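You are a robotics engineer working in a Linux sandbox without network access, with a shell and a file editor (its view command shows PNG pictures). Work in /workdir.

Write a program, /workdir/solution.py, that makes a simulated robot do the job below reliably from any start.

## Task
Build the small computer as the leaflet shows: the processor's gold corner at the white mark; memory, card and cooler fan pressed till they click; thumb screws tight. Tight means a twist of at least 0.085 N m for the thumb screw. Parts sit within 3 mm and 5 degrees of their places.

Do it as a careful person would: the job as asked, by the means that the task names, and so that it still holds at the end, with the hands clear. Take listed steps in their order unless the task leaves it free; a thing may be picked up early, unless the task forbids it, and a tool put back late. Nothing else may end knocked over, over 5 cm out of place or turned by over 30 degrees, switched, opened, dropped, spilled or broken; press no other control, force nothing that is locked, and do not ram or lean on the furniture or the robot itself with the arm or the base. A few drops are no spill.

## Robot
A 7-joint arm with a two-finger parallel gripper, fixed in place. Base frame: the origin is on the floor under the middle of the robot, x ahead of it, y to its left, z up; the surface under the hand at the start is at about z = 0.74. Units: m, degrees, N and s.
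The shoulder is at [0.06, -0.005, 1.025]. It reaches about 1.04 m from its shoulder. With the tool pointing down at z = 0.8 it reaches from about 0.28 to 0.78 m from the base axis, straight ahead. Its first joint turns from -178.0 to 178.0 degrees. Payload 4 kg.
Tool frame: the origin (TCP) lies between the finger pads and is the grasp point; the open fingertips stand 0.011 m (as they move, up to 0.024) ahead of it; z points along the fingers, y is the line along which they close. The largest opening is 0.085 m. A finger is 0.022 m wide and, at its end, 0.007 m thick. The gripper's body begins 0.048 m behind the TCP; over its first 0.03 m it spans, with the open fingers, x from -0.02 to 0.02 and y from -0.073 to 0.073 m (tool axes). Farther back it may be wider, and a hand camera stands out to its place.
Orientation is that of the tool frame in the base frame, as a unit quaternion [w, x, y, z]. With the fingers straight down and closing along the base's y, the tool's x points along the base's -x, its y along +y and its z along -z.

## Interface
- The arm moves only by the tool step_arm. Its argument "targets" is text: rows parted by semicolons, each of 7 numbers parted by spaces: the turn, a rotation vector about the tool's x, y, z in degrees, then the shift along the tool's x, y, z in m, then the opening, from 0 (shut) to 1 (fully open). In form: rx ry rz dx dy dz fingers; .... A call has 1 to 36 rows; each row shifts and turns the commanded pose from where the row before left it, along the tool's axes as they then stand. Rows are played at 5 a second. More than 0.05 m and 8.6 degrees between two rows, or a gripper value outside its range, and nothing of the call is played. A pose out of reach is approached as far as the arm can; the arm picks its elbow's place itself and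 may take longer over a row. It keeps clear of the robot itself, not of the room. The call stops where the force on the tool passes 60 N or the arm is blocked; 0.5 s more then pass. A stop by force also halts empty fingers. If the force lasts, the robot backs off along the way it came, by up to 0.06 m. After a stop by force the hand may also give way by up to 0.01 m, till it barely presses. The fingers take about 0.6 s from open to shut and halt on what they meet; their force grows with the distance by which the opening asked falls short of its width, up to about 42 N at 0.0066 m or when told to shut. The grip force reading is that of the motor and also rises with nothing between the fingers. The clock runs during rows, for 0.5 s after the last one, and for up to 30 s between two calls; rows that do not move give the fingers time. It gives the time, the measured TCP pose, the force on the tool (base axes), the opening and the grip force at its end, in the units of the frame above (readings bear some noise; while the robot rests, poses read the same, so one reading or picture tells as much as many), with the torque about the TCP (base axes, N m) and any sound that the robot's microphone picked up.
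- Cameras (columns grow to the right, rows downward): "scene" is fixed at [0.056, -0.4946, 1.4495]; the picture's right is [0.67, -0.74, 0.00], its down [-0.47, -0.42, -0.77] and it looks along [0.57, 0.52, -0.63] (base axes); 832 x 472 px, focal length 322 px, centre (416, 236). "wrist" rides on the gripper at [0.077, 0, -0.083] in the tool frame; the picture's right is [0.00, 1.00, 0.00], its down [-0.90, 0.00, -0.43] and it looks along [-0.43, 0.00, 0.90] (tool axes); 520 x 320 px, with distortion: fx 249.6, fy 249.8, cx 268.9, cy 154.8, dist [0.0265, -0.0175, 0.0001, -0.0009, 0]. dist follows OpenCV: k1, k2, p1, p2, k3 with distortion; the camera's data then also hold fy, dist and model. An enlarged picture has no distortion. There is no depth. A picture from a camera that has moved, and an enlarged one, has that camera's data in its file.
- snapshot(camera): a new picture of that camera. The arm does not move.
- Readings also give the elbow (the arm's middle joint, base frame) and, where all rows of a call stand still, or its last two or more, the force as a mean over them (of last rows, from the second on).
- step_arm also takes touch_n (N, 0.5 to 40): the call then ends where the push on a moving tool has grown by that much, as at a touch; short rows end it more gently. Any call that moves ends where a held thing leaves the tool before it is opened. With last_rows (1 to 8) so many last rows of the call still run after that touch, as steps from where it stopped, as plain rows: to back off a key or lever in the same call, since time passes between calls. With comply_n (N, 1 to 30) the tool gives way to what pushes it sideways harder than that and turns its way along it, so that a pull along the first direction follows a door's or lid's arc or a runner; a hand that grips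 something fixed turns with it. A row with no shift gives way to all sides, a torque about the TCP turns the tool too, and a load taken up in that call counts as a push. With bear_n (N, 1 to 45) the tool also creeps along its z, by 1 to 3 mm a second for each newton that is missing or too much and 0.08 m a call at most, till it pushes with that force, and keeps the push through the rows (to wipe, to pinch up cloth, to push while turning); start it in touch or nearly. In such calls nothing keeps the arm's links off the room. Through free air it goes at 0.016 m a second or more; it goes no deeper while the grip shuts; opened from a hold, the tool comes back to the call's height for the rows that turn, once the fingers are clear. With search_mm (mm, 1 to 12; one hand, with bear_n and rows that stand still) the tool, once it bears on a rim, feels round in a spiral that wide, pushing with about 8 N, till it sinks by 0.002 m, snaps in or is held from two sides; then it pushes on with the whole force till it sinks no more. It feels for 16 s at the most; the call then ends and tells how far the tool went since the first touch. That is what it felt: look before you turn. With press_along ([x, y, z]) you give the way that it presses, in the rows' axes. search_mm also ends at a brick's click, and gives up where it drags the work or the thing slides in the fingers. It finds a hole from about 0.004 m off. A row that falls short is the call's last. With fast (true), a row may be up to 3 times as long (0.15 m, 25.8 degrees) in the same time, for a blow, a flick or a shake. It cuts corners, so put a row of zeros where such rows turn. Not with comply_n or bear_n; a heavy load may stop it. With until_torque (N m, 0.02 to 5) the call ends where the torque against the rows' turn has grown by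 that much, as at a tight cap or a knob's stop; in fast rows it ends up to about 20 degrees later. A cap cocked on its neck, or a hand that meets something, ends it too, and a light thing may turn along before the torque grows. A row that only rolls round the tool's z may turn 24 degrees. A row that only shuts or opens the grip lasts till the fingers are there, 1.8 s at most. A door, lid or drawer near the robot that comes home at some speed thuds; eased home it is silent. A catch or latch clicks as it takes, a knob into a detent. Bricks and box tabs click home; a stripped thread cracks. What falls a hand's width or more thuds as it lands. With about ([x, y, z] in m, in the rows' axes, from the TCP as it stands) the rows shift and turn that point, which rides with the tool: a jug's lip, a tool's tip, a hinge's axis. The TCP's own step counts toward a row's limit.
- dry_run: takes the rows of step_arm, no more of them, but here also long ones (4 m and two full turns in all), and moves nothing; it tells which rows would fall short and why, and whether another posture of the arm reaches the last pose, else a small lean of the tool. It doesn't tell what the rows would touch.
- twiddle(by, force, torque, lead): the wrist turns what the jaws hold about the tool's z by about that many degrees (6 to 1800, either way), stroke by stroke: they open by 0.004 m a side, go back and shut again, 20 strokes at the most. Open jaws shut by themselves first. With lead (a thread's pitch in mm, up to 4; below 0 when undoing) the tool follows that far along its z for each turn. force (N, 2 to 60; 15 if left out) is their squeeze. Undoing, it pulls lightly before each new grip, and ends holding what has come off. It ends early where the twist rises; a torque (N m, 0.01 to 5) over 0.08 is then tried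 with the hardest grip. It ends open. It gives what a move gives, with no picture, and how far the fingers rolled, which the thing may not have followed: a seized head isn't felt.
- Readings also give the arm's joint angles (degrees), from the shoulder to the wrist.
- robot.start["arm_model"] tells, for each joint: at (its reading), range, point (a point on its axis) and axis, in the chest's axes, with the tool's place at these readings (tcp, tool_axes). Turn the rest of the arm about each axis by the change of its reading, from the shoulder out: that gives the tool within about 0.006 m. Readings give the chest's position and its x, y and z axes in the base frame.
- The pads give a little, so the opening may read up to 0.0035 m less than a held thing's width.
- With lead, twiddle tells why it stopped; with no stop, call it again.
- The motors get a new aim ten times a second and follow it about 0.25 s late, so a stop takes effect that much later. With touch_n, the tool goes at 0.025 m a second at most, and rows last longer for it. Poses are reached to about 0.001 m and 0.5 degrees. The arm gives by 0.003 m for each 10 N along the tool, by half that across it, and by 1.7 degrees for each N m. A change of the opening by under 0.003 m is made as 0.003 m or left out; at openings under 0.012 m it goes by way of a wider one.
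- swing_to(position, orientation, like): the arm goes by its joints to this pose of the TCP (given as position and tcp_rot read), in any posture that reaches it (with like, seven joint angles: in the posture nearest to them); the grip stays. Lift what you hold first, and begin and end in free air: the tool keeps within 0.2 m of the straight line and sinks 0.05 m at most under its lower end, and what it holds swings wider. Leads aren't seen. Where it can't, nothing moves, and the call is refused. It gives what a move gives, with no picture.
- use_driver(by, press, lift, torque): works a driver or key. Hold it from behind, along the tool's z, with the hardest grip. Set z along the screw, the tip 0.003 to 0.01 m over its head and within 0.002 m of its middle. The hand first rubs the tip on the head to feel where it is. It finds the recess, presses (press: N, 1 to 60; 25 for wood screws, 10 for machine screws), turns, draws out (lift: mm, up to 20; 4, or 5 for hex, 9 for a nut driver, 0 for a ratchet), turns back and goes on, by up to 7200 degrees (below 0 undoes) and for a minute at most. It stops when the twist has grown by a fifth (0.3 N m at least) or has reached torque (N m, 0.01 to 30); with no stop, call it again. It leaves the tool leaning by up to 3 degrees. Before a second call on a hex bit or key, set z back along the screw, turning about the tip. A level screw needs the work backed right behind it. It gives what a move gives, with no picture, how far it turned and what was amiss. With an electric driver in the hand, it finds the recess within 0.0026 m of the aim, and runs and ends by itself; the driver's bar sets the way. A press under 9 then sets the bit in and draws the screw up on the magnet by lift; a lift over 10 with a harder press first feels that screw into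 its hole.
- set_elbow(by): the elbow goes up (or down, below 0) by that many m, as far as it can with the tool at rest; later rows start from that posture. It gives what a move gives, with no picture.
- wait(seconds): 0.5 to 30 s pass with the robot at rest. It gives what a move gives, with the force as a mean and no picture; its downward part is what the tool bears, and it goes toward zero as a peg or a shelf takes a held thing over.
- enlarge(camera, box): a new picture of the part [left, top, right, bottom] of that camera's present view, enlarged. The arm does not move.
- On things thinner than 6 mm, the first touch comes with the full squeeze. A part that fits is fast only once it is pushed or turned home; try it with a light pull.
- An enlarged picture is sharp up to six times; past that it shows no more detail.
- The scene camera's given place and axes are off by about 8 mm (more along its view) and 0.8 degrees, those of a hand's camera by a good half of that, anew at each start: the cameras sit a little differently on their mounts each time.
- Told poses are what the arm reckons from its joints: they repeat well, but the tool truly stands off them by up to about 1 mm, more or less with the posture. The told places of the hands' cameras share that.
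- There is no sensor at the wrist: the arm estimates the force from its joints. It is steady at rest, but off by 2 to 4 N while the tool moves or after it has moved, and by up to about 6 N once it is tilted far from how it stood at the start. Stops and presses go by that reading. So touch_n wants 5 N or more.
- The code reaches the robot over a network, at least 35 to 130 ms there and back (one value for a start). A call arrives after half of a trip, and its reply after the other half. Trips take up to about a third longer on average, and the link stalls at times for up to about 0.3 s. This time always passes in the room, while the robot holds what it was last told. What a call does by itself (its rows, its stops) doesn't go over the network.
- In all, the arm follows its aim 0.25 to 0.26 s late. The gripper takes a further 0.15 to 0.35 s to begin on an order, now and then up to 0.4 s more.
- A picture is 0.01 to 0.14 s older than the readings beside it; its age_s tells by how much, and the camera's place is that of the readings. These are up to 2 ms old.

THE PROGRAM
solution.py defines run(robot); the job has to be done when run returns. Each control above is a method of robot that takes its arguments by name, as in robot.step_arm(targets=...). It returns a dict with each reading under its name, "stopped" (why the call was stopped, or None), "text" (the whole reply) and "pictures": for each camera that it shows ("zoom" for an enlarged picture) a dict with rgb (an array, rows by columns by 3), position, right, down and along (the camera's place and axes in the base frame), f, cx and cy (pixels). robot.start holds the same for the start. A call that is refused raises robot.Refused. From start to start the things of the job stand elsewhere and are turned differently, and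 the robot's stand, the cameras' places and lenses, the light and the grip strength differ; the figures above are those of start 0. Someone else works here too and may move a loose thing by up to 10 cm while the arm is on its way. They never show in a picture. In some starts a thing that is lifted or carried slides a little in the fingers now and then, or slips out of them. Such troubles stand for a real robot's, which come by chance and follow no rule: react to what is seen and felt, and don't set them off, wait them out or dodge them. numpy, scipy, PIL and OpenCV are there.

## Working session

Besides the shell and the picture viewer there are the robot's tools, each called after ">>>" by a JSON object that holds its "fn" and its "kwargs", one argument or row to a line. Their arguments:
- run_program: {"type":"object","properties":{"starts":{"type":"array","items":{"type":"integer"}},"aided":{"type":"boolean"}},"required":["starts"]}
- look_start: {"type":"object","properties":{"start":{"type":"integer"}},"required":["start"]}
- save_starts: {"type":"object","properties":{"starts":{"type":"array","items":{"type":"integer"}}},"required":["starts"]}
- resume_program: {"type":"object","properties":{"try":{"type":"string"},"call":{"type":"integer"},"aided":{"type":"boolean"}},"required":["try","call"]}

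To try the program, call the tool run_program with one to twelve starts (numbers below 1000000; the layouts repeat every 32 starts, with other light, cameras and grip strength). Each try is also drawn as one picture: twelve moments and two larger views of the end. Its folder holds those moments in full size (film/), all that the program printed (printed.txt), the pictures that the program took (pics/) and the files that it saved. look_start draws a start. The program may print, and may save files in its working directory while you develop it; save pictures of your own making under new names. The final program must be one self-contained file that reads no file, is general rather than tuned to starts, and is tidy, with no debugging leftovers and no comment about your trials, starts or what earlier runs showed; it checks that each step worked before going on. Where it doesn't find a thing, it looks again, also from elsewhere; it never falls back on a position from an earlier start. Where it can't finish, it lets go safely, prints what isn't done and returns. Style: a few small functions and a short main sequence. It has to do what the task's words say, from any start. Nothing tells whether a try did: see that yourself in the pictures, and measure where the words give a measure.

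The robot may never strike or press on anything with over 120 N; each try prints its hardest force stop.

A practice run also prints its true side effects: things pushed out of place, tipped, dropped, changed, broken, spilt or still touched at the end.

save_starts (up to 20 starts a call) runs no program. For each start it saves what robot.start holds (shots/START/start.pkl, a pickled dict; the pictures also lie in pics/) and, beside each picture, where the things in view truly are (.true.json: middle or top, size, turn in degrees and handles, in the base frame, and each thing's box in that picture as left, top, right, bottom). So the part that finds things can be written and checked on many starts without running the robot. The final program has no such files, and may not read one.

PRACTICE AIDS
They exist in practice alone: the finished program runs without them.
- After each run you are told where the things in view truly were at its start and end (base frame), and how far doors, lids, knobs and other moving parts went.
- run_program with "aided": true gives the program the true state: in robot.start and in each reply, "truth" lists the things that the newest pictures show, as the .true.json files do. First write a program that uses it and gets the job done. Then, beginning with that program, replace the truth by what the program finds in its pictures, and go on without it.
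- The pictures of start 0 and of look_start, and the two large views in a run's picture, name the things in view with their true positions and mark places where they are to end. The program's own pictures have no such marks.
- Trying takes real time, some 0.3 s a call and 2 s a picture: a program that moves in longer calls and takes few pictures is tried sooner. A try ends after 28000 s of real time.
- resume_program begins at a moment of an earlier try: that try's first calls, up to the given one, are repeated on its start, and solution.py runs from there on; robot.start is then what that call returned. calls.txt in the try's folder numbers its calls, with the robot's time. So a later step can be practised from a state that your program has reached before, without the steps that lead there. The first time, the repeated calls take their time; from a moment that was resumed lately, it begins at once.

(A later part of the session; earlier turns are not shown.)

```bash
cd /workdir && cat src/a_base.py src/b_models.py
```

```text
"""Builds the small computer in the order of its leaflet.

Every part is described by a few coloured prisms. Parts are found, and measured
on the table, in the hand and in their places, by fitting those prisms to
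pictures of the hand camera. Lengths are in mm, angles in degrees, and a pose
is a 4 x 4 matrix.
"""
from collections import namedtuple
from itertools import product

import cv2
import numpy as np
from scipy.optimize import least_squares
from scipy.spatial.transform import Rotation

TABLE_Z = 740.0
SHOULDER = np.array([60.0, 0.0, 1025.0])


# ---------------------------------------------------------------- geometry

def frame(x=0.0, y=0.0, z=0.0, rx=0.0, ry=0.0, rz=0.0):
    """The pose with this shift and this rotation vector."""
    pose = np.eye(4)
    pose[:3, :3] = Rotation.from_rotvec([rx, ry, rz], degrees=True).as_matrix()
    pose[:3, 3] = x, y, z
    return pose


def offsets(pose):
    """The six numbers from which frame() makes this pose."""
    return np.r_[pose[:3, 3], Rotation.from_matrix(pose[:3, :3]).as_rotvec(degrees=True)]


inv = np.linalg.inv
norm = np.linalg.norm


def moved(pose, points):
    return np.asarray(points) @ pose[:3, :3].T + pose[:3, 3]


def wrapped(angle):
    return (angle + 180.0) % 360.0 - 180.0


def yaw_of(pose):
    return np.degrees(np.arctan2(pose[1, 0], pose[0, 0]))


def bearing(point):
    return np.degrees(np.arctan2(point[1] - SHOULDER[1], point[0] - SHOULDER[0]))


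Solid = namedtuple("Solid", "normals limits starts ends colour")


def prism(corners, z0, z1, colour):
    """An upright solid on a convex, counter-clockwise outline."""
    corners = np.array(corners, float)
    sides = np.roll(corners, -1, 0) - corners
    out = np.c_[sides[:, 1], -sides[:, 0]] / norm(sides, axis=1)[:, None]
    low, high = (np.c_[corners, np.full(len(corners), z)] for z in (z0, z1))
    return Solid(normals=np.r_[np.c_[out, np.zeros(len(out))], [[0, 0, 1], [0, 0, -1]]],
                 limits=np.r_[(out * corners).sum(1), z1, -z0],
                 starts=np.r_[high, low, low],
                 ends=np.r_[np.roll(high, -1, 0), np.roll(low, -1, 0), high],
                 colour=np.array(colour, float))


def box(x0, x1, y0, y1, z0, z1, colour):
    (x0, x1), (y0, y1) = sorted((x0, x1)), sorted((y0, y1))
    return prism([(x0, y0), (x1, y0), (x1, y1), (x0, y1)], z0, z1, colour)


def disc(x, y, radius, z0, z1, colour, sides=20):
    turn = np.arange(sides) * 2 * np.pi / sides
    return prism(np.c_[x + radius * np.cos(turn), y + radius * np.sin(turn)], z0, z1, colour)


def placed(solids, pose):
    """The solids, carried to the pose."""
    return [Solid(normals, solid.limits + normals @ pose[:3, 3], moved(pose, solid.starts), moved(pose, solid.ends),
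                  solid.colour) for solid in solids for normals in [solid.normals @ pose[:3, :3].T]]


def corners(solids):
    return np.concatenate([solid.starts for solid in solids])


def edge_points(solids, spacing=4.0):
    starts, ends = corners(solids), np.concatenate([solid.ends for solid in solids])
    return np.concatenate([np.linspace(a, b, 2 + int(min(norm(b - a) / spacing, 100))) for a, b in zip(starts, ends)])


def distance(points, solids):
    """Roughly how far the nearest of the points lies outside the solids."""
    return min(((points @ solid.normals.T - solid.limits).max(1).min(initial=np.inf) for solid in solids), default=np.inf)


# ---------------------------------------------------------------- the parts

TABLE = np.array([160.0, 165.0, 155.0])
GREEN, MINT, TEAL, BLUE = (40, 95, 50), (80, 165, 110), (115, 145, 145), (50, 80, 180)
RED, PINK, YELLOW, GOLD, BRASS = (205, 60, 50), (185, 90, 80), (255, 210, 50), (235, 185, 90), (205, 155, 55)
BLACK, DARK, GREY, STEEL = (50, 45, 42), (90, 86, 88), (165, 165, 168), (180, 168, 155)
CREAM, WHITE, GLARE = (235, 220, 195), (245, 238, 228), (400, 390, 370)
PURPLE, SHADED = (140, 80, 140), (200, 190, 180)
BOTH = (-1, 1)
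SIDEWAYS = frame(rx=90) @ frame(ry=90)


def guides(x, y, a, b, along_a, along_b, height, colour):
    """Four angles, 3 thick, round the corners of a rectangle with half sides a and b."""
    return [solid for i in BOTH for j in BOTH for solid in (
        box(x + i * a, x + i * (a + 3), y + j * (b + 3), y + j * (b - along_b), 0, height, colour),
        box(x + i * a, x + i * (a - along_a), y + j * b, y + j * (b + 3), 0, height, colour))]


SCREW_HOLES = ((-145, -67.5), (9, 53.5), (53, -40))
CASE_PINS = ((10, -68.5), (-145, 86.5))
CASE = [
    box(-158, 158, -99, 99, -2.7, 0, GREY), box(-158, 158, 96, 99, 0, 62, GREY), box(-158, 158, -99, -96, 0, 16, GREY),
    *(box(side * 155, side * 158, -99, 99, 0, 16, GREY) for side in BOTH),
    *(disc(x, y, 5, 0, 8, BRASS, 6) for x, y in SCREW_HOLES + CASE_PINS),
    *(disc(x, y, 2.1, 0, 8.02, BLACK, 6) for x, y in SCREW_HOLES),
    *(disc(x, y, 2, 0, 12.6, BRASS, 10) for x, y in CASE_PINS),
    disc(-68, 9.5, 6, 0, 8, BLACK), *(box(33, 73, y, y + 8, 0, 8, GREY) for y in (-6, 74)),
    *guides(53, 38, 21.6, 54.6, 11, 11, 15.5, GREY), *guides(121, 22, 28.6, 70.6, 12, 12, 10.5, GREY),
    *guides(53, -80, 30.6, 8.1, 8, 8.1, 24, BLACK)]

BOARD = [
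    box(-85, 85, -85, 85, -1.6, 0, GREEN), prism([(-17.1, -13.1), (-0.8, -13.1), (-17.1, 3.3)], 0, 0.02, WHITE),
    *(disc(x, y, radius, 0, z, colour) for x, y in ((-77, 77), (77, 44), (-77, -77), (78, -78))
      for radius, z, colour in ((5.1, 0.02, GOLD), (2.5, 0.04, DARK))),
    *(box(x0, x1, 65, 84, 0, z, colour) for x0, x1, z, colour in (
        (-49, -33, 26, STEEL), (-30, -14, 16, STEEL), (-10, 22, 13, BLUE), (26, 42, 26, STEEL), (47, 60, 22, PINK))),
    *(disc(x, y, 3.2, 0, 7.5, WHITE, 12) for x, y in (
        *((-14 + 9 * k, 55) for k in range(6)), (-44, 46), (-44, 29), (-44, 20), (62, -12), (62, -21))),
    *(box(-50.05 + 3.73 * k, -48.35 + 3.73 * k, -20, 4, 0, 20, BLACK) for k in range(7)),
    box(-9, 37, -5, 41, 0, 2.9, BLACK), box(-2.9, 30.9, 1.1, 34.9, 0, 3, BRASS), box(8.8, 19.2, 10.8, 25.2, 0, 3.1, BLACK),
    *(disc(x, 18, 2, 0, 18.4, STEEL, 10) for x in (-20, 48)), box(72.2, 81.8, -25.6, 17.6, 0, 11, CREAM),
    *(box(-60.9, 72.9, y + side * 0.95, y + side * 3.7, 0, 7, BLUE) for y in (-38, -60) for side in BOTH),
    *(box(x, x + 4, y - 3.7, y + 3.7, 0, 12.8, CREAM) for y in (-38, -60) for x in (-64.6, 72.6)),
    *(box(-68 + side, -68 + side * 3.7, 13, 59, 0, 7.4, CREAM) for side in BOTH),
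    *(box(-71.7, -64.3, y, y + 3, 0, 8.8, CREAM) for y in (10, 59))]

SCREW = [disc(0, 0, 6.95, 18.1, 30, RED), disc(0, 0, 4.5, 7.9, 18.1, RED), disc(0, 0, 2.05, 1, 7.9, STEEL, 10)]
PROCESSOR = [box(-18.8, 18.8, -18.8, 18.8, 0, 1.1, GREEN), box(-16.8, 16.8, -9.1, 9.1, 0, 1.6, CREAM),
             box(-14.9, 14.9, -15.4, 15.4, 0, 4.07, CREAM),
             prism([(-14.1, -14.5), (-2.9, -14.5), (-14.1, -3.25)], 0, 4.09, YELLOW)]
HEATSINK = [box(-27, 27, -27, 27, 0, 4, DARK), box(-40.7, 40.7, -6.9, 6.9, 0, 2.8, STEEL),
            *(box(-27, 27, 6.5 * k - 1.05, 6.5 * k + 1.05, 0, 28, CREAM) for k in range(-4, 5)),
            *(disc(side * 34, 0, 2.8, 0, 2.82, DARK) for side in BOTH),
            *(disc(side * 20, side * 20, 1.9, 20, 31.6, CREAM, 10) for side in BOTH)]
COOLER = [box(-25, 25, -25, 25, 0, 15, BLACK), disc(0, 0, 9.2, 0, 15.2, MINT)]
CARD = [box(-0.75, 0.75, -44, 44, 8, 48, GREEN), box(0, 0.77, -26, 18, 35.7, 43.8, WHITE), box(-0.7, 0.7, -22, 22, 0, 8, GOLD),
        box(0, 13, 24, 44, 12, 27, STEEL), box(0, 5, -38, -16, 12, 29.8, BLACK), box(0, 2.9, 2, 16, 14, 23.8, BLACK)]
MEMORY = [box(-66.6, 66.6, -0.68, 0.68, 0, 30, GREEN), box(-62.1, 62.1, -2.5, 2.5, 9, 31, BLUE),
          box(-56, -10, -2.52, 0, 13, 27.3, WHITE)]
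POWER = [box(-27.9, 27.9, -69.9, 69.9, 0, 42, GREY), box(-22, 22, -62.2, -30.1, 0, 42.02, YELLOW),
         box(-22, 22, -24.2, 16.1, 0, 42.02, WHITE), *(box(-20, 20, 26.1 + 6 * k, 29.1 + 6 * k, 0, 42.02, BLACK) for k in range(7))]
CAGE = [box(-20.9, 20.9, -53.9, 53.9, 0, 3, BLACK), box(-9, 9, -87, -53, 0, 2, TEAL), disc(0, -78, 2.8, 0, 2.02, GREY),
        *(box(side * x0, side * x1, -54, 54, 0, 46, TEAL) for side in BOTH for x0, x1 in ((3.9, 6.5), (17.8, 21))),
        *(box(-21, 21, side * 50.5, side * 54, 0, 46, TEAL) for side in BOTH),
        *(box(side * 20.9, side * 21.02, 12 * k - 42, 12 * k - 37, 14, 36, BLACK) for side in BOTH for k in range(7))]
DRIVE = [box(-4.75, 4.75, -49.8, 49.8, 0, 70, BLACK), box(0, 4.77, -48.2, 48.2, 2, 69.3, GREY),
         box(0, 4.79, -35, 35, 8, 50, WHITE), box(0, 4.79, -35, 35, 50, 63.5, PURPLE)]
FAN = [box(-30, 30, -7.5, 7.5, 0, 60, WHITE), *placed([
    disc(0, 30, 28, -7.52, 7.52, SHADED), disc(0, 30, 12, -7.54, 7.54, WHITE), disc(0, 30, 11, 0, 7.56, GREY)], frame(rx=90))]
LEAFLET = placed([box(-210, 210, 0, 3, 0, 297, GLARE)], frame(y=-96, z=2, rx=-27))
LEAFLET_SPACE = placed([prism([(-100, 0), (97, 0), (42, 270)], -212, 212, WHITE)], SIDEWAYS)
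TABLE_TOP = [box(-2000, 2000, -2000, 2000, 0, TABLE_Z, TABLE)]

# A grip closes across the heading, on the given width, with the fingertips at one of the depths below its point.
Grip = namedtuple("Grip", "point width depths headings slide pitch")
Kind = namedtuple("Kind", "solids grips symmetry seats stand side", defaults=(1, [frame()], [], None))
KINDS = {
    "mainboard": Kind(BOARD, [Grip((-38, -8, 20), 24, (16, 11), (0, 90, 180, 270), 0, 30)], 1,
                      [frame(z=15.6)], [box(-62, 62, -62, 62, 0, 14, DARK)]),
    "power unit": Kind(POWER, [Grip((0, 0, 42), 56, (24, 17), (90, 270), 40, 45)]),
    "memory": Kind(MEMORY, [Grip((0, 0, 31), 5, (14, 11), (0, 180), 30, 35)], 1,
                   [frame(y=y, z=5) for y in (-16, 16)], [box(-55, 55, -30, 30, 0, 13, DARK)], 90),
    "thumb screw": Kind(SCREW, [Grip((0, 0, 30), 14, (9,), range(0, 360, 30), 0, 0)], 12,
                        [frame(x=x, z=8) for x in (-42, 0, 42)], [box(-60, 60, -18, 18, 0, 16, DARK)]),
    "cooler fan": Kind(COOLER, [Grip((0, 0, 15), 50, (11,), (0, 90, 180, 270), 0, 30)], 4),
    "processor": Kind(PROCESSOR, [Grip((0, 0, 4.07), 30.8, (3.6,), (0, 180), 0, 0)], 1,
                      [frame(z=14)], [box(-25, 25, -25, 25, 0, 3.2, DARK)]),
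    "cage": Kind(CAGE, [Grip((0, 0, 46), 42, (22, 15), (90, 270), 40, 45)]),
    "drive": Kind(DRIVE, [Grip((0, 0, 70), 9.5, (18, 13, 9, 7), (90, 270), 40, 45)], 1,
                  [frame(x=x, z=5) for x in (-17, 17)], [box(-31, 31, -40, 40, 0, 23, DARK)], 0),
    "card": Kind(CARD, [Grip((0, 0, 48), 1.5, (15,), (90, 270), 10, 30)], 1,
                 [frame(y=-0.5, z=4.8, ry=2.2)], [box(-14, 14, -25, 35, 0, 12, DARK)], 0),
    "heatsink": Kind(HEATSINK, [Grip((0, 0, 28), 54, (16,), (0, 180), 0, 30)], 2),
    "case fan": Kind(FAN, [Grip((0, 0, 60), 15, (20,), (0, 180), 20, 45), Grip((0, 0, 60), 60, (20,), (90, 270), 0, 45)],
                     side=90)}

# A part goes to its place on its host; it meets guides at the entry height above that place.
Step = namedtuple("Step", "kind host place entry fastening", defaults=(None,))
STEPS = [
    Step("mainboard", "case", frame(-67.5, 9.4, 9.6), 8),
    Step("thumb screw", "case", frame(*SCREW_HOLES[0], 1.6), 9, "screw"),
    Step("thumb screw", "case", frame(*SCREW_HOLES[1], 1.6), 9, "screw"),
    Step("processor", "mainboard", frame(14, 18, 3), 4),
    Step("heatsink", "mainboard", frame(14, 18, 7.1), 15),
    Step("cooler fan", "heatsink", frame(0, 0, 28), 6.5, "click"),
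    Step("card", "mainboard", frame(-68, 36, 1), 8, "click"),
    Step("memory", "mainboard", frame(6, -38, 1), 12, "click"),
    Step("memory", "mainboard", frame(6, -60, 1), 12, "click"),
    Step("power unit", "case", frame(121, 22, 0), 13),
    Step("cage", "case", frame(53, 38, 8), 10),
    Step("thumb screw", "case", frame(*SCREW_HOLES[2], 2), 9, "screw"),
    Step("case fan", "case", frame(53, -80, 0), 26),
    Step("drive", "cage", frame(-12, 0, 3), 44),
    Step("drive", "cage", frame(12, 0, 3), 44)]


def fingertip(width):
    """How far ahead of the TCP the fingers end at this opening."""
    return 11 + np.sqrt(57.15 ** 2 - (width / 2 - 5) ** 2) - 43.15


def pads(width):
    half = [(11, -37.5), (11, -3.6), (10.5, -1.8), (9.2, -0.5), (7.4, 0)]
    shape = half + [(-x, z) for x, z in half[::-1]]
    pad = placed([prism(shape, 0, 1.5, BLACK), prism(shape, 1.5, 6.6, DARK)], frame(0, -width / 2, fingertip(width), rx=90))
    return pad + placed(pad, frame(rz=180))


def hand(width):
    """The fingers, the gripper and its cameras in the tool's frame."""
    y, z = width / 2, fingertip(width)
    backing = [(y + 5, z - 53), (y + 32, z - 53), (y + 30, z - 45), (y + 13, z - 10), (y + 11, z - 5), (y + 5, z - 5)]
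    links = [(5, -95), (64, -95), (max(y + 32.5, 64.5), -60), (y + 32, z - 47), (y + 15, z - 38), (y + 1, z - 38)]
    finger = placed([prism(backing, -8, 8, BLACK), prism(links, -19, 19, BLACK)], SIDEWAYS)
    return [*pads(width), *finger, *placed(finger, frame(rz=180)), disc(0, 0, 46, -330, -78, BLACK, 12)]


CAMERAS = [box(40, 103, -17, 17, -118, -75, BLACK), box(0, 82, -48, 48, -178, -135, WHITE)]
```

```bash
cd /workdir && cat src/c_vision.py src/d_detect.py
```

```text
# ---------------------------------------------------------------- measuring in pictures

def camera_pose(data):
    pose = frame(*1000 * np.array(data["position"]))
    pose[:3, :3] = Rotation.from_matrix(np.c_[data["right"], data["down"], data["along"]]).as_matrix()
    return pose


class Picture:
    """An undistorted picture, with the camera's pose as told and as corrected by its mount."""

    def __init__(self, data, mount, blockers=()):
        self.rgb = data["rgb"].astype(np.float32)
        self.focal, self.centre = data["f"], np.array([data["cx"], data["cy"]]) - 0.5
        self.told = camera_pose(data)
        self.pose, self.blockers = self.told @ mount, list(blockers)

    def pixels(self, points):
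        """Where points, given in the camera's frame, appear."""
        return self.centre + self.focal * points[..., :2] / np.maximum(points[..., 2:], 1.0)

    def rays(self, pixels):
        return np.c_[(pixels - self.centre) / self.focal, np.ones(len(pixels))]

    def inside(self, pixels, margin):
        return ((pixels > margin) & (pixels < np.array(self.rgb.shape[1::-1]) - 1 - margin)).all(-1)


def sampled(image, pixels):
    pixels = pixels.astype(np.float32)
    return cv2.remap(image, pixels[..., 0], pixels[..., 1], cv2.INTER_LINEAR, borderMode=cv2.BORDER_REPLICATE)


def trace(things, camera, rays):
    """Depth, shaded colour and normal of what each ray meets first among (solids, pose) pairs."""
    depth, colour, normal = np.full(len(rays), np.inf), np.tile(TABLE, (len(rays), 1)), np.zeros((len(rays), 3))
    for solids, pose in things:
        eye = inv(pose) @ camera
        along = rays @ eye[:3, :3].T
        for solid in solids:
            slope = along @ solid.normals.T + 1e-12
            reach = (solid.limits - solid.normals @ eye[:3, 3]) / slope
            entries = np.where(slope < 0, reach, -np.inf)
            entry = entries.max(1)
            hit = (entry > 0) & (entry < depth) & (entry < np.where(slope > 0, reach, np.inf).min(1))
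            depth[hit] = entry[hit]
            normal[hit] = solid.normals[entries[hit].argmax(1)] @ pose[:3, :3].T
            colour[hit] = solid.colour * (0.7 + 0.3 * normal[hit, 2:])
    return depth, colour, normal


Outline = namedtuple("Outline", "picture points across contrast")


def outline(picture, solids, pose, around=(), spacing=7.0):
    """Points on the edges that a part shows, with the direction and colour step across each."""
    view = inv(picture.pose) @ pose
    starts, ends = (np.concatenate([getattr(s, end) for s in solids]) for end in ("starts", "ends"))
    span = picture.pixels(moved(view, ends)) - picture.pixels(moved(view, starts))
    length = norm(span, axis=1) + 1e-6
    count = np.minimum(np.diff(np.floor(np.cumsum(np.r_[0, length]) / spacing)), 150).astype(int)
    edge = np.repeat(np.arange(len(count)), count)
    share = (np.arange(len(edge)) - np.repeat(np.cumsum(count) - count, count) + 0.5) / count[edge]
    points = starts[edge] + (ends - starts)[edge] * share[:, None]
    across = (span[:, ::-1] * [1, -1] / length[:, None])[edge]
    seen = moved(view, points)
    pixels = picture.pixels(seen)
    things = [(solids, pose), *around]
    keep = np.flatnonzero(picture.inside(pixels, 4))
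    keep = keep[trace(things + picture.blockers, picture.pose, picture.rays(pixels[keep]))[0] > seen[keep, 2] - 0.2]
    (_, left, facing), (_, right, other) = (
        trace(things, picture.pose, picture.rays(pixels[keep] + side * across[keep])) for side in (-1.2, 1.2))
    step = np.log(right / left)
    shows = (norm(step, axis=1) > 0.1) | (norm(facing - other, axis=1) > 0.7)
    contrast = (right - left) / (norm(right - left, axis=1)[:, None] + 1e-6) * (norm(step, axis=1) > 0.75)[:, None]
    return Outline(picture, points[keep][shows], across[keep][shows], contrast[shows])


def edge_strength(step, contrast):
    """How strong a colour step is; where the model foretells its sign, only that sign counts."""
    return np.where(contrast.any(-1), np.maximum((step * contrast).sum(-1), 0), norm(step, axis=-1))


def edge_scores(line, pixels, blur):
    """For each row of candidate pixels, the summed evidence that the outline lies there."""
    image = line.picture.rgb
    smooth = cv2.GaussianBlur(image, (0, 0), blur)
    ahead, behind = (sampled(smooth, pixels + side * blur * line.across) for side in (1, -1))
    strength = edge_strength(ahead - behind, line.contrast.astype(np.float32)) / ((ahead + behind).mean(-1) + 40)
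    return (strength / (strength + 0.12)).sum(1)


def edge_gaps(line, pixels, reach):
    """How far across the outline the best edge near each point lies, and how much it counts."""
    steps = np.arange(-np.ceil(2 * reach) - 1.5, np.ceil(2 * reach) + 2)
    smooth = cv2.GaussianBlur(line.picture.rgb, (0, 0), 0.7)
    path = pixels[:, None] + steps[:, None] * line.across[:, None]
    profile = np.mean([sampled(smooth, path + k * line.across[:, None, ::-1] * [1, -1]) for k in (-1.5, 0, 1.5)], 0)
    strength = edge_strength(np.diff(profile, axis=1), line.contrast[:, None])
    before, middle, after = strength[:, :-2], strength[:, 1:-1], strength[:, 2:]
    gaps = steps[1:-2] + 0.5 + 0.5 * (before - after) / np.minimum(before - 2 * middle + after, -1e-6)
    clear = middle / (profile[:, 1:-2].mean(-1) + 40)
    weight = (middle > before) * (middle >= after) * clear ** 2 / (clear ** 2 + 0.03 ** 2) * np.exp(-(gaps / reach) ** 2)
    best = (np.arange(len(pixels)), weight.argmax(1))
    return np.where(weight[best] > 0, gaps[best], 0), weight[best]


def rates(project, values):
    """The change of projected pixels for each of the values."""
    here = project(values)
    return np.stack([(project(values + 0.01 * unit) - here) / 0.01 for unit in np.eye(len(values))], -1)


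def refine(lines, projections, spread, reaches=(3, 2, 1.5, 1.2, 1.2)):
    """Values, with the prior spread given, that bring the outlines onto edges; and the share that matches."""
    values = np.zeros(len(spread))
    for reach in reaches:
        matrix = np.diag(1 / np.maximum(spread, 1e-4) ** 2)
        pull, weights = -matrix @ values, []
        for line, project in zip(lines, projections):
            gaps, weight = edge_gaps(line, project(values), reach)
            rate = np.einsum("nij,ni->nj", rates(project, values), line.across)
            matrix += rate.T @ (rate * weight[:, None])
            pull += rate.T @ (gaps * weight)
            weights.append(weight)
        values = values + np.linalg.solve(matrix, pull)
    return values, np.mean(np.concatenate(weights))


def search(lines, projections, spread):
    """The values within the spread that score best, by ever finer random sampling."""
    zero, random = np.zeros(len(spread)), np.random.default_rng(0)
    linear = [(project(zero), rates(project, zero)) for project in projections]
    swing = max(np.sqrt(((rate * spread) ** 2).sum((1, 2)).mean()) for _, rate in linear)
    best, scale = zero[None], 1.0
    while scale == 1.0 or scale * swing > 3:
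        count = 1500 if scale == 1.0 else 500
        tries = np.r_[best, best[random.integers(len(best), size=count)]
                      + random.uniform(-1, 1, (count, len(spread))) * spread * scale]
        tries = np.clip(tries, -1.3 * spread, 1.3 * spread)
        scores = 0
        for line, (pixels, rate) in zip(lines, linear):
            few = slice(None, None, 1 + len(pixels) // 300)
            thin = Outline(line.picture, *(part[few] for part in line[1:]))
            scores += few.step * edge_scores(thin, pixels[few] + np.einsum("nij,kj->kni", rate[few], tries),
                                             max(1.0, scale * swing / 10))
        best, scale = tries[np.argsort(-scores)[:12]], scale / 2.5
    return best[0]


def fit(pictures, solids, pose, spread, around=()):
    """The pose of a part near the given one, and the share of its edges that the pictures confirm.

    The spread tells how far off the pose may be along and about each of the part's own axes.
    """
    spread = np.array(spread, float)
    for stage in ("wide", "narrow", "fine"):
        lines = [line for line in (outline(p, solids, pose, around) for p in pictures) if len(line.points) > 8]
        if not lines:
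            return pose, 0.0
        projections = [lambda values, line=line, view=inv(line.picture.pose) @ pose:
                       line.picture.pixels(moved(view @ frame(*values), line.points)) for line in lines]
        if stage == "fine":
            values, match = refine(lines, projections, np.minimum(spread, 1.0))
        else:
            values = search(lines, projections, spread if stage == "wide" else spread / 5)
        pose = pose @ frame(*values)
    return pose, match


def calibrate(sightings, mount):
    """Where the camera truly sits on the hand, from (picture, solids, pose, fixed) sightings of one thing and the pads."""
    marks = []
    for picture, solids, pose, fixed in sightings:
        points = outline(picture, solids, pose, spacing=40).points
        marks.append((picture, points, picture.pixels(moved(inv(picture.pose) @ pose, points)), pose if fixed is None else fixed))
    loose = [k for k, sighting in enumerate(sightings) if sighting[3] is None]

    def misses(values):
        camera, shifts = mount @ frame(*values[:6]), values[12:].reshape(-1, 6)
        poses = {k: marks[loose[0]][3] @ frame(*values[6:12]) @ frame(*shift) for k, shift in zip(loose, shifts)}
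        errors = [(picture.pixels(moved(inv(picture.told @ camera) @ poses.get(k, pose), points)) - pixels).ravel()
                  * 5 / np.sqrt(len(points)) for k, (picture, points, pixels, pose) in enumerate(marks)]
        level = (marks[loose[0]][3] @ frame(*values[6:12]))[:2, 2] / 0.001
        return np.concatenate([*errors, (shifts / [0.3, 0.3, 0.3, 0.05, 0.05, 0.05]).ravel(), level])

    return mount @ frame(*least_squares(misses, np.zeros(12 + 6 * len(loose)), loss="soft_l1").x[:6])


# ---------------------------------------------------------------- finding things on the table

CELL, LEVEL = 2.5, 6.0


def tone(rgb):
    """Colours in a scale where hue counts more than brightness."""
    logs = np.log(np.asarray(rgb, np.float32) + 20)
    return logs - 0.5 * logs.mean(-1, keepdims=True)


def pixel_grid(low, high, count):
    return np.stack(np.meshgrid(*np.linspace(low, high, count).T), -1).reshape(-1, 2)


def top_outline(solids):
    """Some 150 points on the edges that a thing shows from above, and the direction across each."""
    size = np.abs(corners(solids)).max()
    view = Picture(dict(rgb=np.zeros((400, 400, 3)), f=190 * 2e4 / size, cx=200, cy=200, position=[0, 0, 20],
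                        right=[1, 0, 0], down=[0, -1, 0], along=[0, 0, -1]), frame())
    line = outline(view, solids, frame(), spacing=3)
    few = np.linspace(0, len(line.points) - 1, 150).astype(int)
    return line.points[few], np.degrees(np.arctan2(-line.across[few, 1], line.across[few, 0]))


class Chart:
    """The edges that several pictures show over a rectangle of the table, height by height."""

    def __init__(self, pictures, origin, size):
        self.pictures, self.origin, self.layers = pictures, origin, {}
        self.columns, self.rows = (int(side / CELL) for side in size)
        self.images = []
        for picture in pictures:
            size = picture.rgb.shape[1::-1]
            hidden = trace(picture.blockers, picture.pose, picture.rays(pixel_grid([0, 0], size, 80)))[0] < np.inf
            clear = cv2.erode(1 - hidden.reshape(80, 80).astype(np.float32), None, borderValue=0)
            self.images.append(np.dstack([np.log(cv2.GaussianBlur(picture.rgb, (0, 0), 0.6) + 30), cv2.resize(clear, size)]))

    def layer(self, level):
        """For each of twelve directions, how well the pictures agree on an edge at this height."""
        if level not in self.layers:
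            total, seen = 0, 0.3
            for picture, image in zip(self.pictures, self.images):
                view = inv(picture.pose) @ self.origin @ frame(z=level * LEVEL)
                lens = np.c_[np.diag([picture.focal] * 2 + [0])[:, :2], [*picture.centre, 1]]
                flat = cv2.warpPerspective(image, lens @ (view[:3, [0, 1, 3]] * [CELL / 2, CELL / 2, 1]),
                                           (2 * self.columns, 2 * self.rows), flags=cv2.INTER_LINEAR | cv2.WARP_INVERSE_MAP)
                dx, dy = (cv2.Sobel(flat, -1, *order)[..., :3] for order in ((1, 0), (0, 1)))
                field = cv2.GaussianBlur(np.dstack([(dx * dx - dy * dy) @ np.ones(3, np.float32),
                                                    (2 * dx * dy) @ np.ones(3, np.float32)]), (0, 0), 0.7)[::2, ::2]
                weight = flat[::2, ::2, 3:] ** 4
                total, seen = total + weight * field / (norm(field, axis=2, keepdims=True) + 0.5), seen + weight
            turn = np.radians(30 * np.arange(12))
            self.layers[level] = np.moveaxis(total / seen @ [np.cos(turn), np.sin(turn)] * 100, 2, 0).astype(np.int16)
        return self.layers[level]

    def candidates(self, solids, taken, count):
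        """The likeliest poses of a thing, away from the (solids, pose) pairs already taken."""
        points, across = top_outline(solids)
        radius, levels = norm(points[:, :2], axis=1).max(), np.round(points[:, 2] / LEVEL).astype(int)
        rim = int(radius / CELL) + 2
        cells = np.stack(np.meshgrid(np.arange(self.columns), np.arange(self.rows), [0]), -1).reshape(-1, 3) * CELL
        free = np.ones((self.rows, self.columns), np.uint8)
        for other, pose in taken:
            footprint = moved(inv(self.origin) @ pose, corners(other))[:, :2] / CELL
            cv2.fillConvexPoly(free, cv2.convexHull(footprint.round().astype(np.int32)), 0)
        layers = {level: np.pad(self.layer(level) * free, ((0, 0), (rim, rim), (rim, rim))) for level in set(levels)}
        yaws = np.linspace(0, 360, 4 * int(max(radius, 40) / 2.5), endpoint=False)
        scores = np.zeros((len(yaws), self.rows, self.columns), np.int16)
        for score, yaw in zip(scores, yaws):
            spots = np.round(moved(frame(rz=yaw), points)[:, :2] / CELL).astype(int) + rim
            for (x, y), level, direction in zip(spots, levels, np.round((across + yaw) / 15).astype(int) % 12):
                score += layers[level][direction, y:y + self.rows, x:x + self.columns]
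        best = scores.max(0)
        peaks = np.flatnonzero(best == cv2.dilate(best, np.ones((9, 9))))
        return [self.origin @ frame(*cells[k], rz=yaws[scores.reshape(len(yaws), -1)[:, k].argmax()])
                for k in peaks[np.argsort(-best.flat[peaks])[:count]]]


def colour_errors(picture, solids, poses):
    """How ill each of a thing's possible poses explains the colours at the spots where these poses differ."""
    extent = np.concatenate([picture.pixels(moved(inv(picture.pose) @ pose, corners(solids))) for pose in poses])
    pixels = pixel_grid(extent.min(0), extent.max(0), 110)
    traces = [trace([(solids, pose)], picture.pose, picture.rays(pixels)) for pose in poses]
    nearest = np.min([depth for depth, _, _ in traces], 0)
    keep = picture.inside(pixels, 1) & (nearest < trace(picture.blockers, picture.pose, picture.rays(pixels))[0])
    telling = norm(np.ptp([tone(colour[keep]) for _, colour, _ in traces], axis=0), axis=1) > 0.35
    if telling.sum() < 30:
        return np.ones(len(poses))
    seen = tone(sampled(cv2.GaussianBlur(picture.rgb, (0, 0), 1.0), pixels[None, keep])[0])
    misses = [seen - tone(colour[keep]) for _, colour, _ in traces]
    light = np.median(np.mean(misses, 0)[~telling], 0) if (~telling).sum() > 100 else 0
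    return np.array([np.minimum(((miss[telling] - light) ** 2).sum(1), 1).mean() for miss in misses])
```

```bash
cd /workdir && cat src/e_motion.py src/f_bench.py
```

```text
# ---------------------------------------------------------------- the arm

FULL_OPENING, REACH = 85.3, 714.0
CAMERA_TILT = 25.4
STILL = np.zeros(6)


class Trouble(Exception):
    """A step did not work."""


def hand_pose(point, heading, pitch=0.0):
    """The tool pointing down, its camera towards the heading, pitched about the closing line."""
    return frame(*point, rz=heading) @ frame(rx=180) @ frame(ry=pitch)


def raised(pose, height):
    return frame(z=height) @ pose


def pose_terms(tool):
    """The tool's position, the level rotation vector by which it leans, and its heading without that lean."""
    axis = np.cross([0, 0, -1], tool[:3, 2])
    lean = axis / (norm(axis) + 1e-12) * np.degrees(np.arctan2(norm(axis), -tool[2, 2]))
    return np.r_[tool[:3, 3], lean, yaw_of(frame(0, 0, 0, *-lean) @ tool)]


def wrist_of(tool):
    return moved(tool, [0, 0, -309.5])


def wrist_roll(tool):
    """About the angle of the last joint in this pose, with the elbow up."""
    return wrapped(pose_terms(tool)[6] - bearing(wrist_of(tool)))


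class Arm:
    """Moves the tool, takes pictures and keeps the latest readings."""

    def __init__(self, robot):
        self.robot, self.opening, self.clicked = robot, FULL_OPENING, False
        self.read(robot.start)
        self.lens = robot.start["pictures"]["wrist"]
        self.camera, self.mount = inv(self.tool) @ camera_pose(self.lens), frame()

    def read(self, reply):
        self.reply, self.stopped = reply, reply["stopped"]
        self.tool = frame(*1000 * np.array(reply["position"]))
        self.tool[:3, :3] = Rotation.from_quat(np.roll(reply["tcp_rot"], -1)).as_matrix()
        self.width = 1000 * reply["gripper_width"]
        self.force = np.array(reply.get("mean force", reply["wrist_force"]), float)
        self.clicked |= any(sound in reply["text"] for sound in ("click", "snap"))

    def play(self, steps, **options):
        """Plays steps, each the six offsets in the tool's frame, until one stops."""
        rows = [" ".join("%.6f" % value for value in (*step[3:], *step[:3] / 1000, min(self.opening / FULL_OPENING, 1)))
                for step in steps]
        for first in range(0, len(rows), 36):
            self.read(self.robot.step_arm(targets=";".join(rows[first:first + 36]), **options))
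            if self.stopped:
                return

    def go(self, *goals, pace=36.0, rest=2, **options):
        """Goes straight from goal to goal, turning the way that keeps the last joint within its range."""
        poses, roll = [self.tool], self.reply["joint angles"][6]
        for goal in goals:
            start = pose_terms(poses[-1])
            change = pose_terms(goal) - start
            change[6] = wrapped(change[6])
            roll += change[6] - wrapped(bearing(wrist_of(goal)) - bearing(wrist_of(poses[-1])))
            if abs(roll) > 180 and abs(change[6]) > 15:
                change[6], roll = change[6] - 360 * np.sign(roll), wrapped(roll)
            count = int(np.ceil(max(norm(change[:3]) / pace, (norm(change[3:6]) + abs(change[6])) / 6.5, 0.1)))
            share = np.arange(1, count + 1) / count
            poses += [frame(*terms[:6]) @ hand_pose([0, 0, 0], terms[6])
                      for terms in start + np.outer(share - 0.04 * np.sin(2 * np.pi * share), change)]
        self.play([offsets(inv(a) @ b) for a, b in zip(poses, poses[1:])] + [STILL] * rest, **options)

    def move(self, *goals, **options):
        """Goes through free air."""
        self.go(*goals, **options)
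        if self.stopped or norm((self.tool - goals[-1])[:3, 3]) > 8:
            raise Trouble("the arm did not get where it should")

    def align(self, goal):
        """Goes through free air and takes out what the joints' friction leaves over."""
        self.move(goal, pace=12.0)
        for _ in range(6):
            error = offsets(inv(self.tool) @ goal)
            if (np.abs(error) < 0.3).all():
                return
            self.move(self.tool @ frame(*0.7 * error))

    def shift(self, vector, pace, rest=1, **options):
        """Shifts the commanded pose by a vector in the base frame."""
        count = int(np.ceil(norm(vector) / pace + 1e-6))
        self.play([np.r_[self.tool[:3, :3].T @ vector / count, 0, 0, 0]] * count + [STILL] * rest, **options)

    def press(self, push, unloaded):
        """Presses straight down with a force that grows up to the push, or till a click."""
        for _ in range(12):
            missing = unloaded + [0, 0, push] - self.force
            if self.clicked or missing[2] < 1.5:
                return
            self.shift(-np.clip(missing, -9, 9) * [0.15, 0.15, 0.3], 1.5, rest=3)

    def grip(self, opening):
        self.opening = opening
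        self.play([STILL] * 3)

    def raise_elbow(self):
        """Puts the elbow up again if it has wandered to the side."""
        sideways = frame(rz=bearing(wrist_of(self.tool)))[:3, 1]
        if abs((1000 * np.array(self.reply["elbow"]) - SHOULDER) @ sideways) > 110:
            self.read(self.robot.set_elbow(by=0.2))

    def swing(self, goal):
        """Goes by the joints to the goal, and arrives with the elbow up."""
        quaternion = np.roll(Rotation.from_matrix(goal[:3, :3]).as_quat(), 1)
        self.read(self.robot.swing_to(position=list(goal[:3, 3] / 1000), orientation=list(quaternion),
                                      like=[bearing(goal[:3, 3]), 20, 0, 80, 0, 80, wrist_roll(goal)]))

    def look(self, solids=None, pose=None, margin=8.0):
        """A picture of the hand camera, enlarged on the thing if one is given."""
        size = np.array(self.lens["rgb"].shape[1::-1])
        low, high = np.zeros(2), size
        if solids:
            seen = moved(inv(self.tool @ self.camera @ self.mount) @ pose, corners(solids))
            pixels = [self.lens["cx"], self.lens["cy"]] + self.lens["f"] * seen[:, :2] / np.maximum(seen[:, 2:], 1)
            low, high = np.clip([pixels.min(0) - margin, pixels.max(0) + margin], 0, size)
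        half = max(*(high - low) / size, 0.17) * size / 2
        middle = np.clip((low + high) / 2, half, size - half)
        reply = self.robot.enlarge(camera="wrist", box=[int(round(v)) for v in (*middle - half, *middle + half)])
        picture = Picture(reply["pictures"]["zoom"], self.mount)
        self.tool = picture.told @ inv(self.camera)
        picture.blockers = [(hand(self.width - 1.2), self.tool)]
        return picture


# ---------------------------------------------------------------- the bench

LOOK_Z, CARRY_Z, LANE_Y = 1045.0, 845.0, 20.0
SURVEY_SPOTS = ((-360, -70), (-140, -130), (100, -130), (340, -130), (470, 0), (300, 100), (-60, 60))


def view_pose(spot, target=None):
    """The tool high over the bench, its camera near the spot and looking straight down or at the target."""
    heading = bearing(spot)
    outward = frame(rz=heading)[:3, 0]
    radius = np.clip((spot - SHOULDER) @ outward, 360, 750)
    tilt = 0 if target is None else np.degrees(np.arctan2((target - SHOULDER) @ outward - radius, 400)) - 5
    return hand_pose([*(SHOULDER + (radius - 34) * outward)[:2], LOOK_Z], heading, CAMERA_TILT + tilt)


class Lot:
    """Parts of one kind that wait together, on their stand if they have one."""

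    def __init__(self, name):
        self.name, self.kind, self.pose = name, KINDS[name], None
        self.stand, self.seats = self.kind.stand, list(self.kind.seats)

    def solids(self, but=None):
        return self.stand + [solid for seat in self.seats if seat is not but for solid in placed(self.kind.solids, seat)]


class Bench:
    """What is known of the case, the parts built into it, and the kit round it."""

    def __init__(self, arm, case):
        self.arm, self.case, self.leaflet = arm, case, None
        self.built, self.lots = [("case", CASE, frame())], [Lot(name) for name in KINDS]

    def assembly(self):
        return [solid for _, solids, pose in self.built for solid in placed(solids, pose)]

    def things(self, but=None):
        """All that stands on the table, as (solids, pose) pairs."""
        lots = [(lot.solids(), lot.pose) for lot in self.lots if lot is not but and lot.pose is not None and lot.solids()]
        return [(self.assembly(), self.case), (LEAFLET_SPACE, self.leaflet), *lots]

    def travel(self, goal, below=25.0, rest=2):
        """Carries the tool, and what reaches so far below it, over the kit and in front of the leaflet."""
        height = max(CARRY_Z + below, min(self.arm.tool[2, 3], goal[2, 3]))
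        ends = [raised(pose, max(height - pose[2, 3], 0)) for pose in (self.arm.tool, goal)]
        lane = [frame(*self.case[:3, 1] * min(LANE_Y - moved(inv(self.case), pose[:3, 3])[1], 0)) @ pose for pose in ends]
        self.arm.move(ends[0], *(lane if height < LOOK_Z - 10 else []), ends[1], goal, rest=rest)


def sight_pads(arm):
    """The open pads as the camera shows them."""
    solids, picture = pads(arm.width), arm.look()
    picture.blockers = []
    pose, _ = fit([picture], solids, arm.tool, [12, 12, 14, 0, 0, 0])
    picture = arm.look(solids, pose, 20)
    picture.blockers = []
    pose, match = fit([picture], solids, pose, [3, 3, 3, 0.6, 0.6, 0.6])
    return (picture, solids, pose, arm.tool), match


def find_case(arm):
    """Looks round from near the robot till the case is in view."""
    first = bearing(arm.tool[:3, 3])
    arm.move(raised(arm.tool, 1100 - arm.tool[2, 3]))
    for turn in (0, 35, -35, 70, -70, 15, -15):
        heading = np.clip(first, 20, 55) + turn
        spot = SHOULDER + moved(frame(rz=heading), [380, 0, 70])
        (arm.move if turn else arm.swing)(hand_pose(spot, heading, CAMERA_TILT + 10))
        arm.grip(FULL_OPENING)
        (picture, _, seen, tool), match = sight_pads(arm)
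        if match > 0.55:
            arm.mount = arm.mount @ inv(picture.pose) @ frame(*(tool - seen)[:3, 3]) @ picture.pose
        picture = arm.look()
        chart = Chart([picture], frame(*SHOULDER[:2], TABLE_Z, rz=heading - 90) @ frame(-450, 250), (900, 500))
        for pose in chart.candidates(placed(CASE, frame(z=8)), [], 2):
            pose, match = fit([picture], CASE, pose @ frame(z=8), [5, 5, 5, 0.5, 0.5, 2])
            if match > 0.45:
                return pose
    raise Trouble("the case was not found")


def calibrate_camera(arm, case):
    """Finds the camera's true place on the hand by looking at the pads, and at the case from several sides."""
    sightings, pad_sightings = [], []
    for x, y, turn, pitch in ((0, -60, 0, 25), (90, -20, -70, 10), (0, 10, 0, 0), (-90, -20, 70, 10), (0, -60, 0, 25)):
        arm.move(hand_pose(moved(case, [x, y, 190]), yaw_of(case) + 90 + turn, pitch), rest=4)
        picture = arm.look(CASE, case)
        pose, match = fit([picture], CASE, case, [5, 5, 5, 0.7, 0.7, 1])
        if match > 0.45:
            sightings.append((picture, CASE, pose, None))
        sighting, match = sight_pads(arm)
        if match > 0.6:
            pad_sightings.append(sighting)
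    if len(sightings) < 3 or not pad_sightings:
        raise Trouble("the hand camera could not be calibrated")
    arm.mount = calibrate(sightings + pad_sightings, arm.mount)
    pose, _ = fit([arm.look(CASE, case)], CASE, case, [5, 5, 5, 0.7, 0.7, 1])
    return frame(*pose[:3, 3], rz=yaw_of(pose))


def survey(bench, shift=(0, 0)):
    """Looks over the whole bench and notes where the leaflet and the kit stand."""
    arm, pictures = bench.arm, []
    arm.opening = FULL_OPENING
    arm.move(raised(arm.tool, LOOK_Z - arm.tool[2, 3]))
    for spot in SURVEY_SPOTS:
        arm.move(view_pose(moved(bench.case, [*np.add(spot, shift), 0])))
        pictures.append(arm.look())
    if bench.leaflet is None:
        behind = [bench.case @ frame(x, y, -8) for x in (-70, 0, 50) for y in (240, 310)]
        bench.leaflet, _ = max((fit(pictures, LEAFLET, pose, [60, 50, 0, 0, 0, 16]) for pose in behind), key=lambda f: f[1])

    def confirm(lot, poses, enough):
        best = enough
        for pose in poses:
            nearest = sorted(pictures, key=lambda picture: norm((picture.pose - pose)[:2, 3]))[:3]
            pose, match = fit(nearest, lot.solids(), frame(*pose[:2, 3], TABLE_Z, rz=yaw_of(pose)), [3, 3, 0, 0, 0, 3])
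            if match > best:
                lot.pose, best = pose, match
            if match > 0.62:
                return

    waiting = [lot for lot in bench.lots if lot.seats]
    for lot in waiting:
        known, lot.pose = lot.pose, None
        confirm(lot, [] if known is None else [known], 0.5)
    chart = Chart(pictures, bench.case @ frame(-640, -300, -8), (1380, 720))
    for count, enough in ((2, 0.55), (8, 0.42)):
        for lot in waiting:
            if lot.pose is None:
                confirm(lot, chart.candidates(lot.solids(), bench.things(), count), enough)


def inspect(bench, lot):
    """Looks at a lot from the side that tells which way round it is; tells whether it is there."""
    arm, kind, solids, pose = bench.arm, lot.kind, lot.solids(), lot.pose
    spots = [moved(bench.case, [-60, -60, 0]) * 0.2 + pose[:3, 3] * 0.8] if kind.side is None else [
        moved(pose @ frame(rz=kind.side), [side * 210, 0, 0]) for side in BOTH]
    spot = min(spots, key=lambda spot: norm(spot - moved(bench.case, [100, -100, 0])))
    arm.opening = FULL_OPENING
    bench.travel(view_pose(spot, pose[:3, 3]))
    arm.raise_elbow()
    picture = arm.look(solids, pose, 15)
    picture.blockers += bench.things(but=lot)
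    poses, matches = zip(*(fit([picture], solids, pose @ frame(rz=turn), [5, 5, 0, 0, 0, 4])
                           for turn in range(0, 360 // kind.symmetry, 90 if lot.name == "processor" else 180)))
    best = np.argmin(colour_errors(picture, solids, poses) / (np.array(matches) + 0.01))
    lot.pose = poses[best] if matches[best] > 0.4 else None
    return lot.pose is not None


def locate(bench, name):
    """The lot that holds the next part of this kind, just seen at its place."""
    lot = next(lot for lot in bench.lots if lot.name == name and lot.seats)
    for shift in ((0, 0), (60, -50), (-50, 50), (30, 80)):
        if lot.pose is None:
            survey(bench, shift)
        if lot.pose is not None and inspect(bench, lot):
            return lot
    raise Trouble("it was not found")
```

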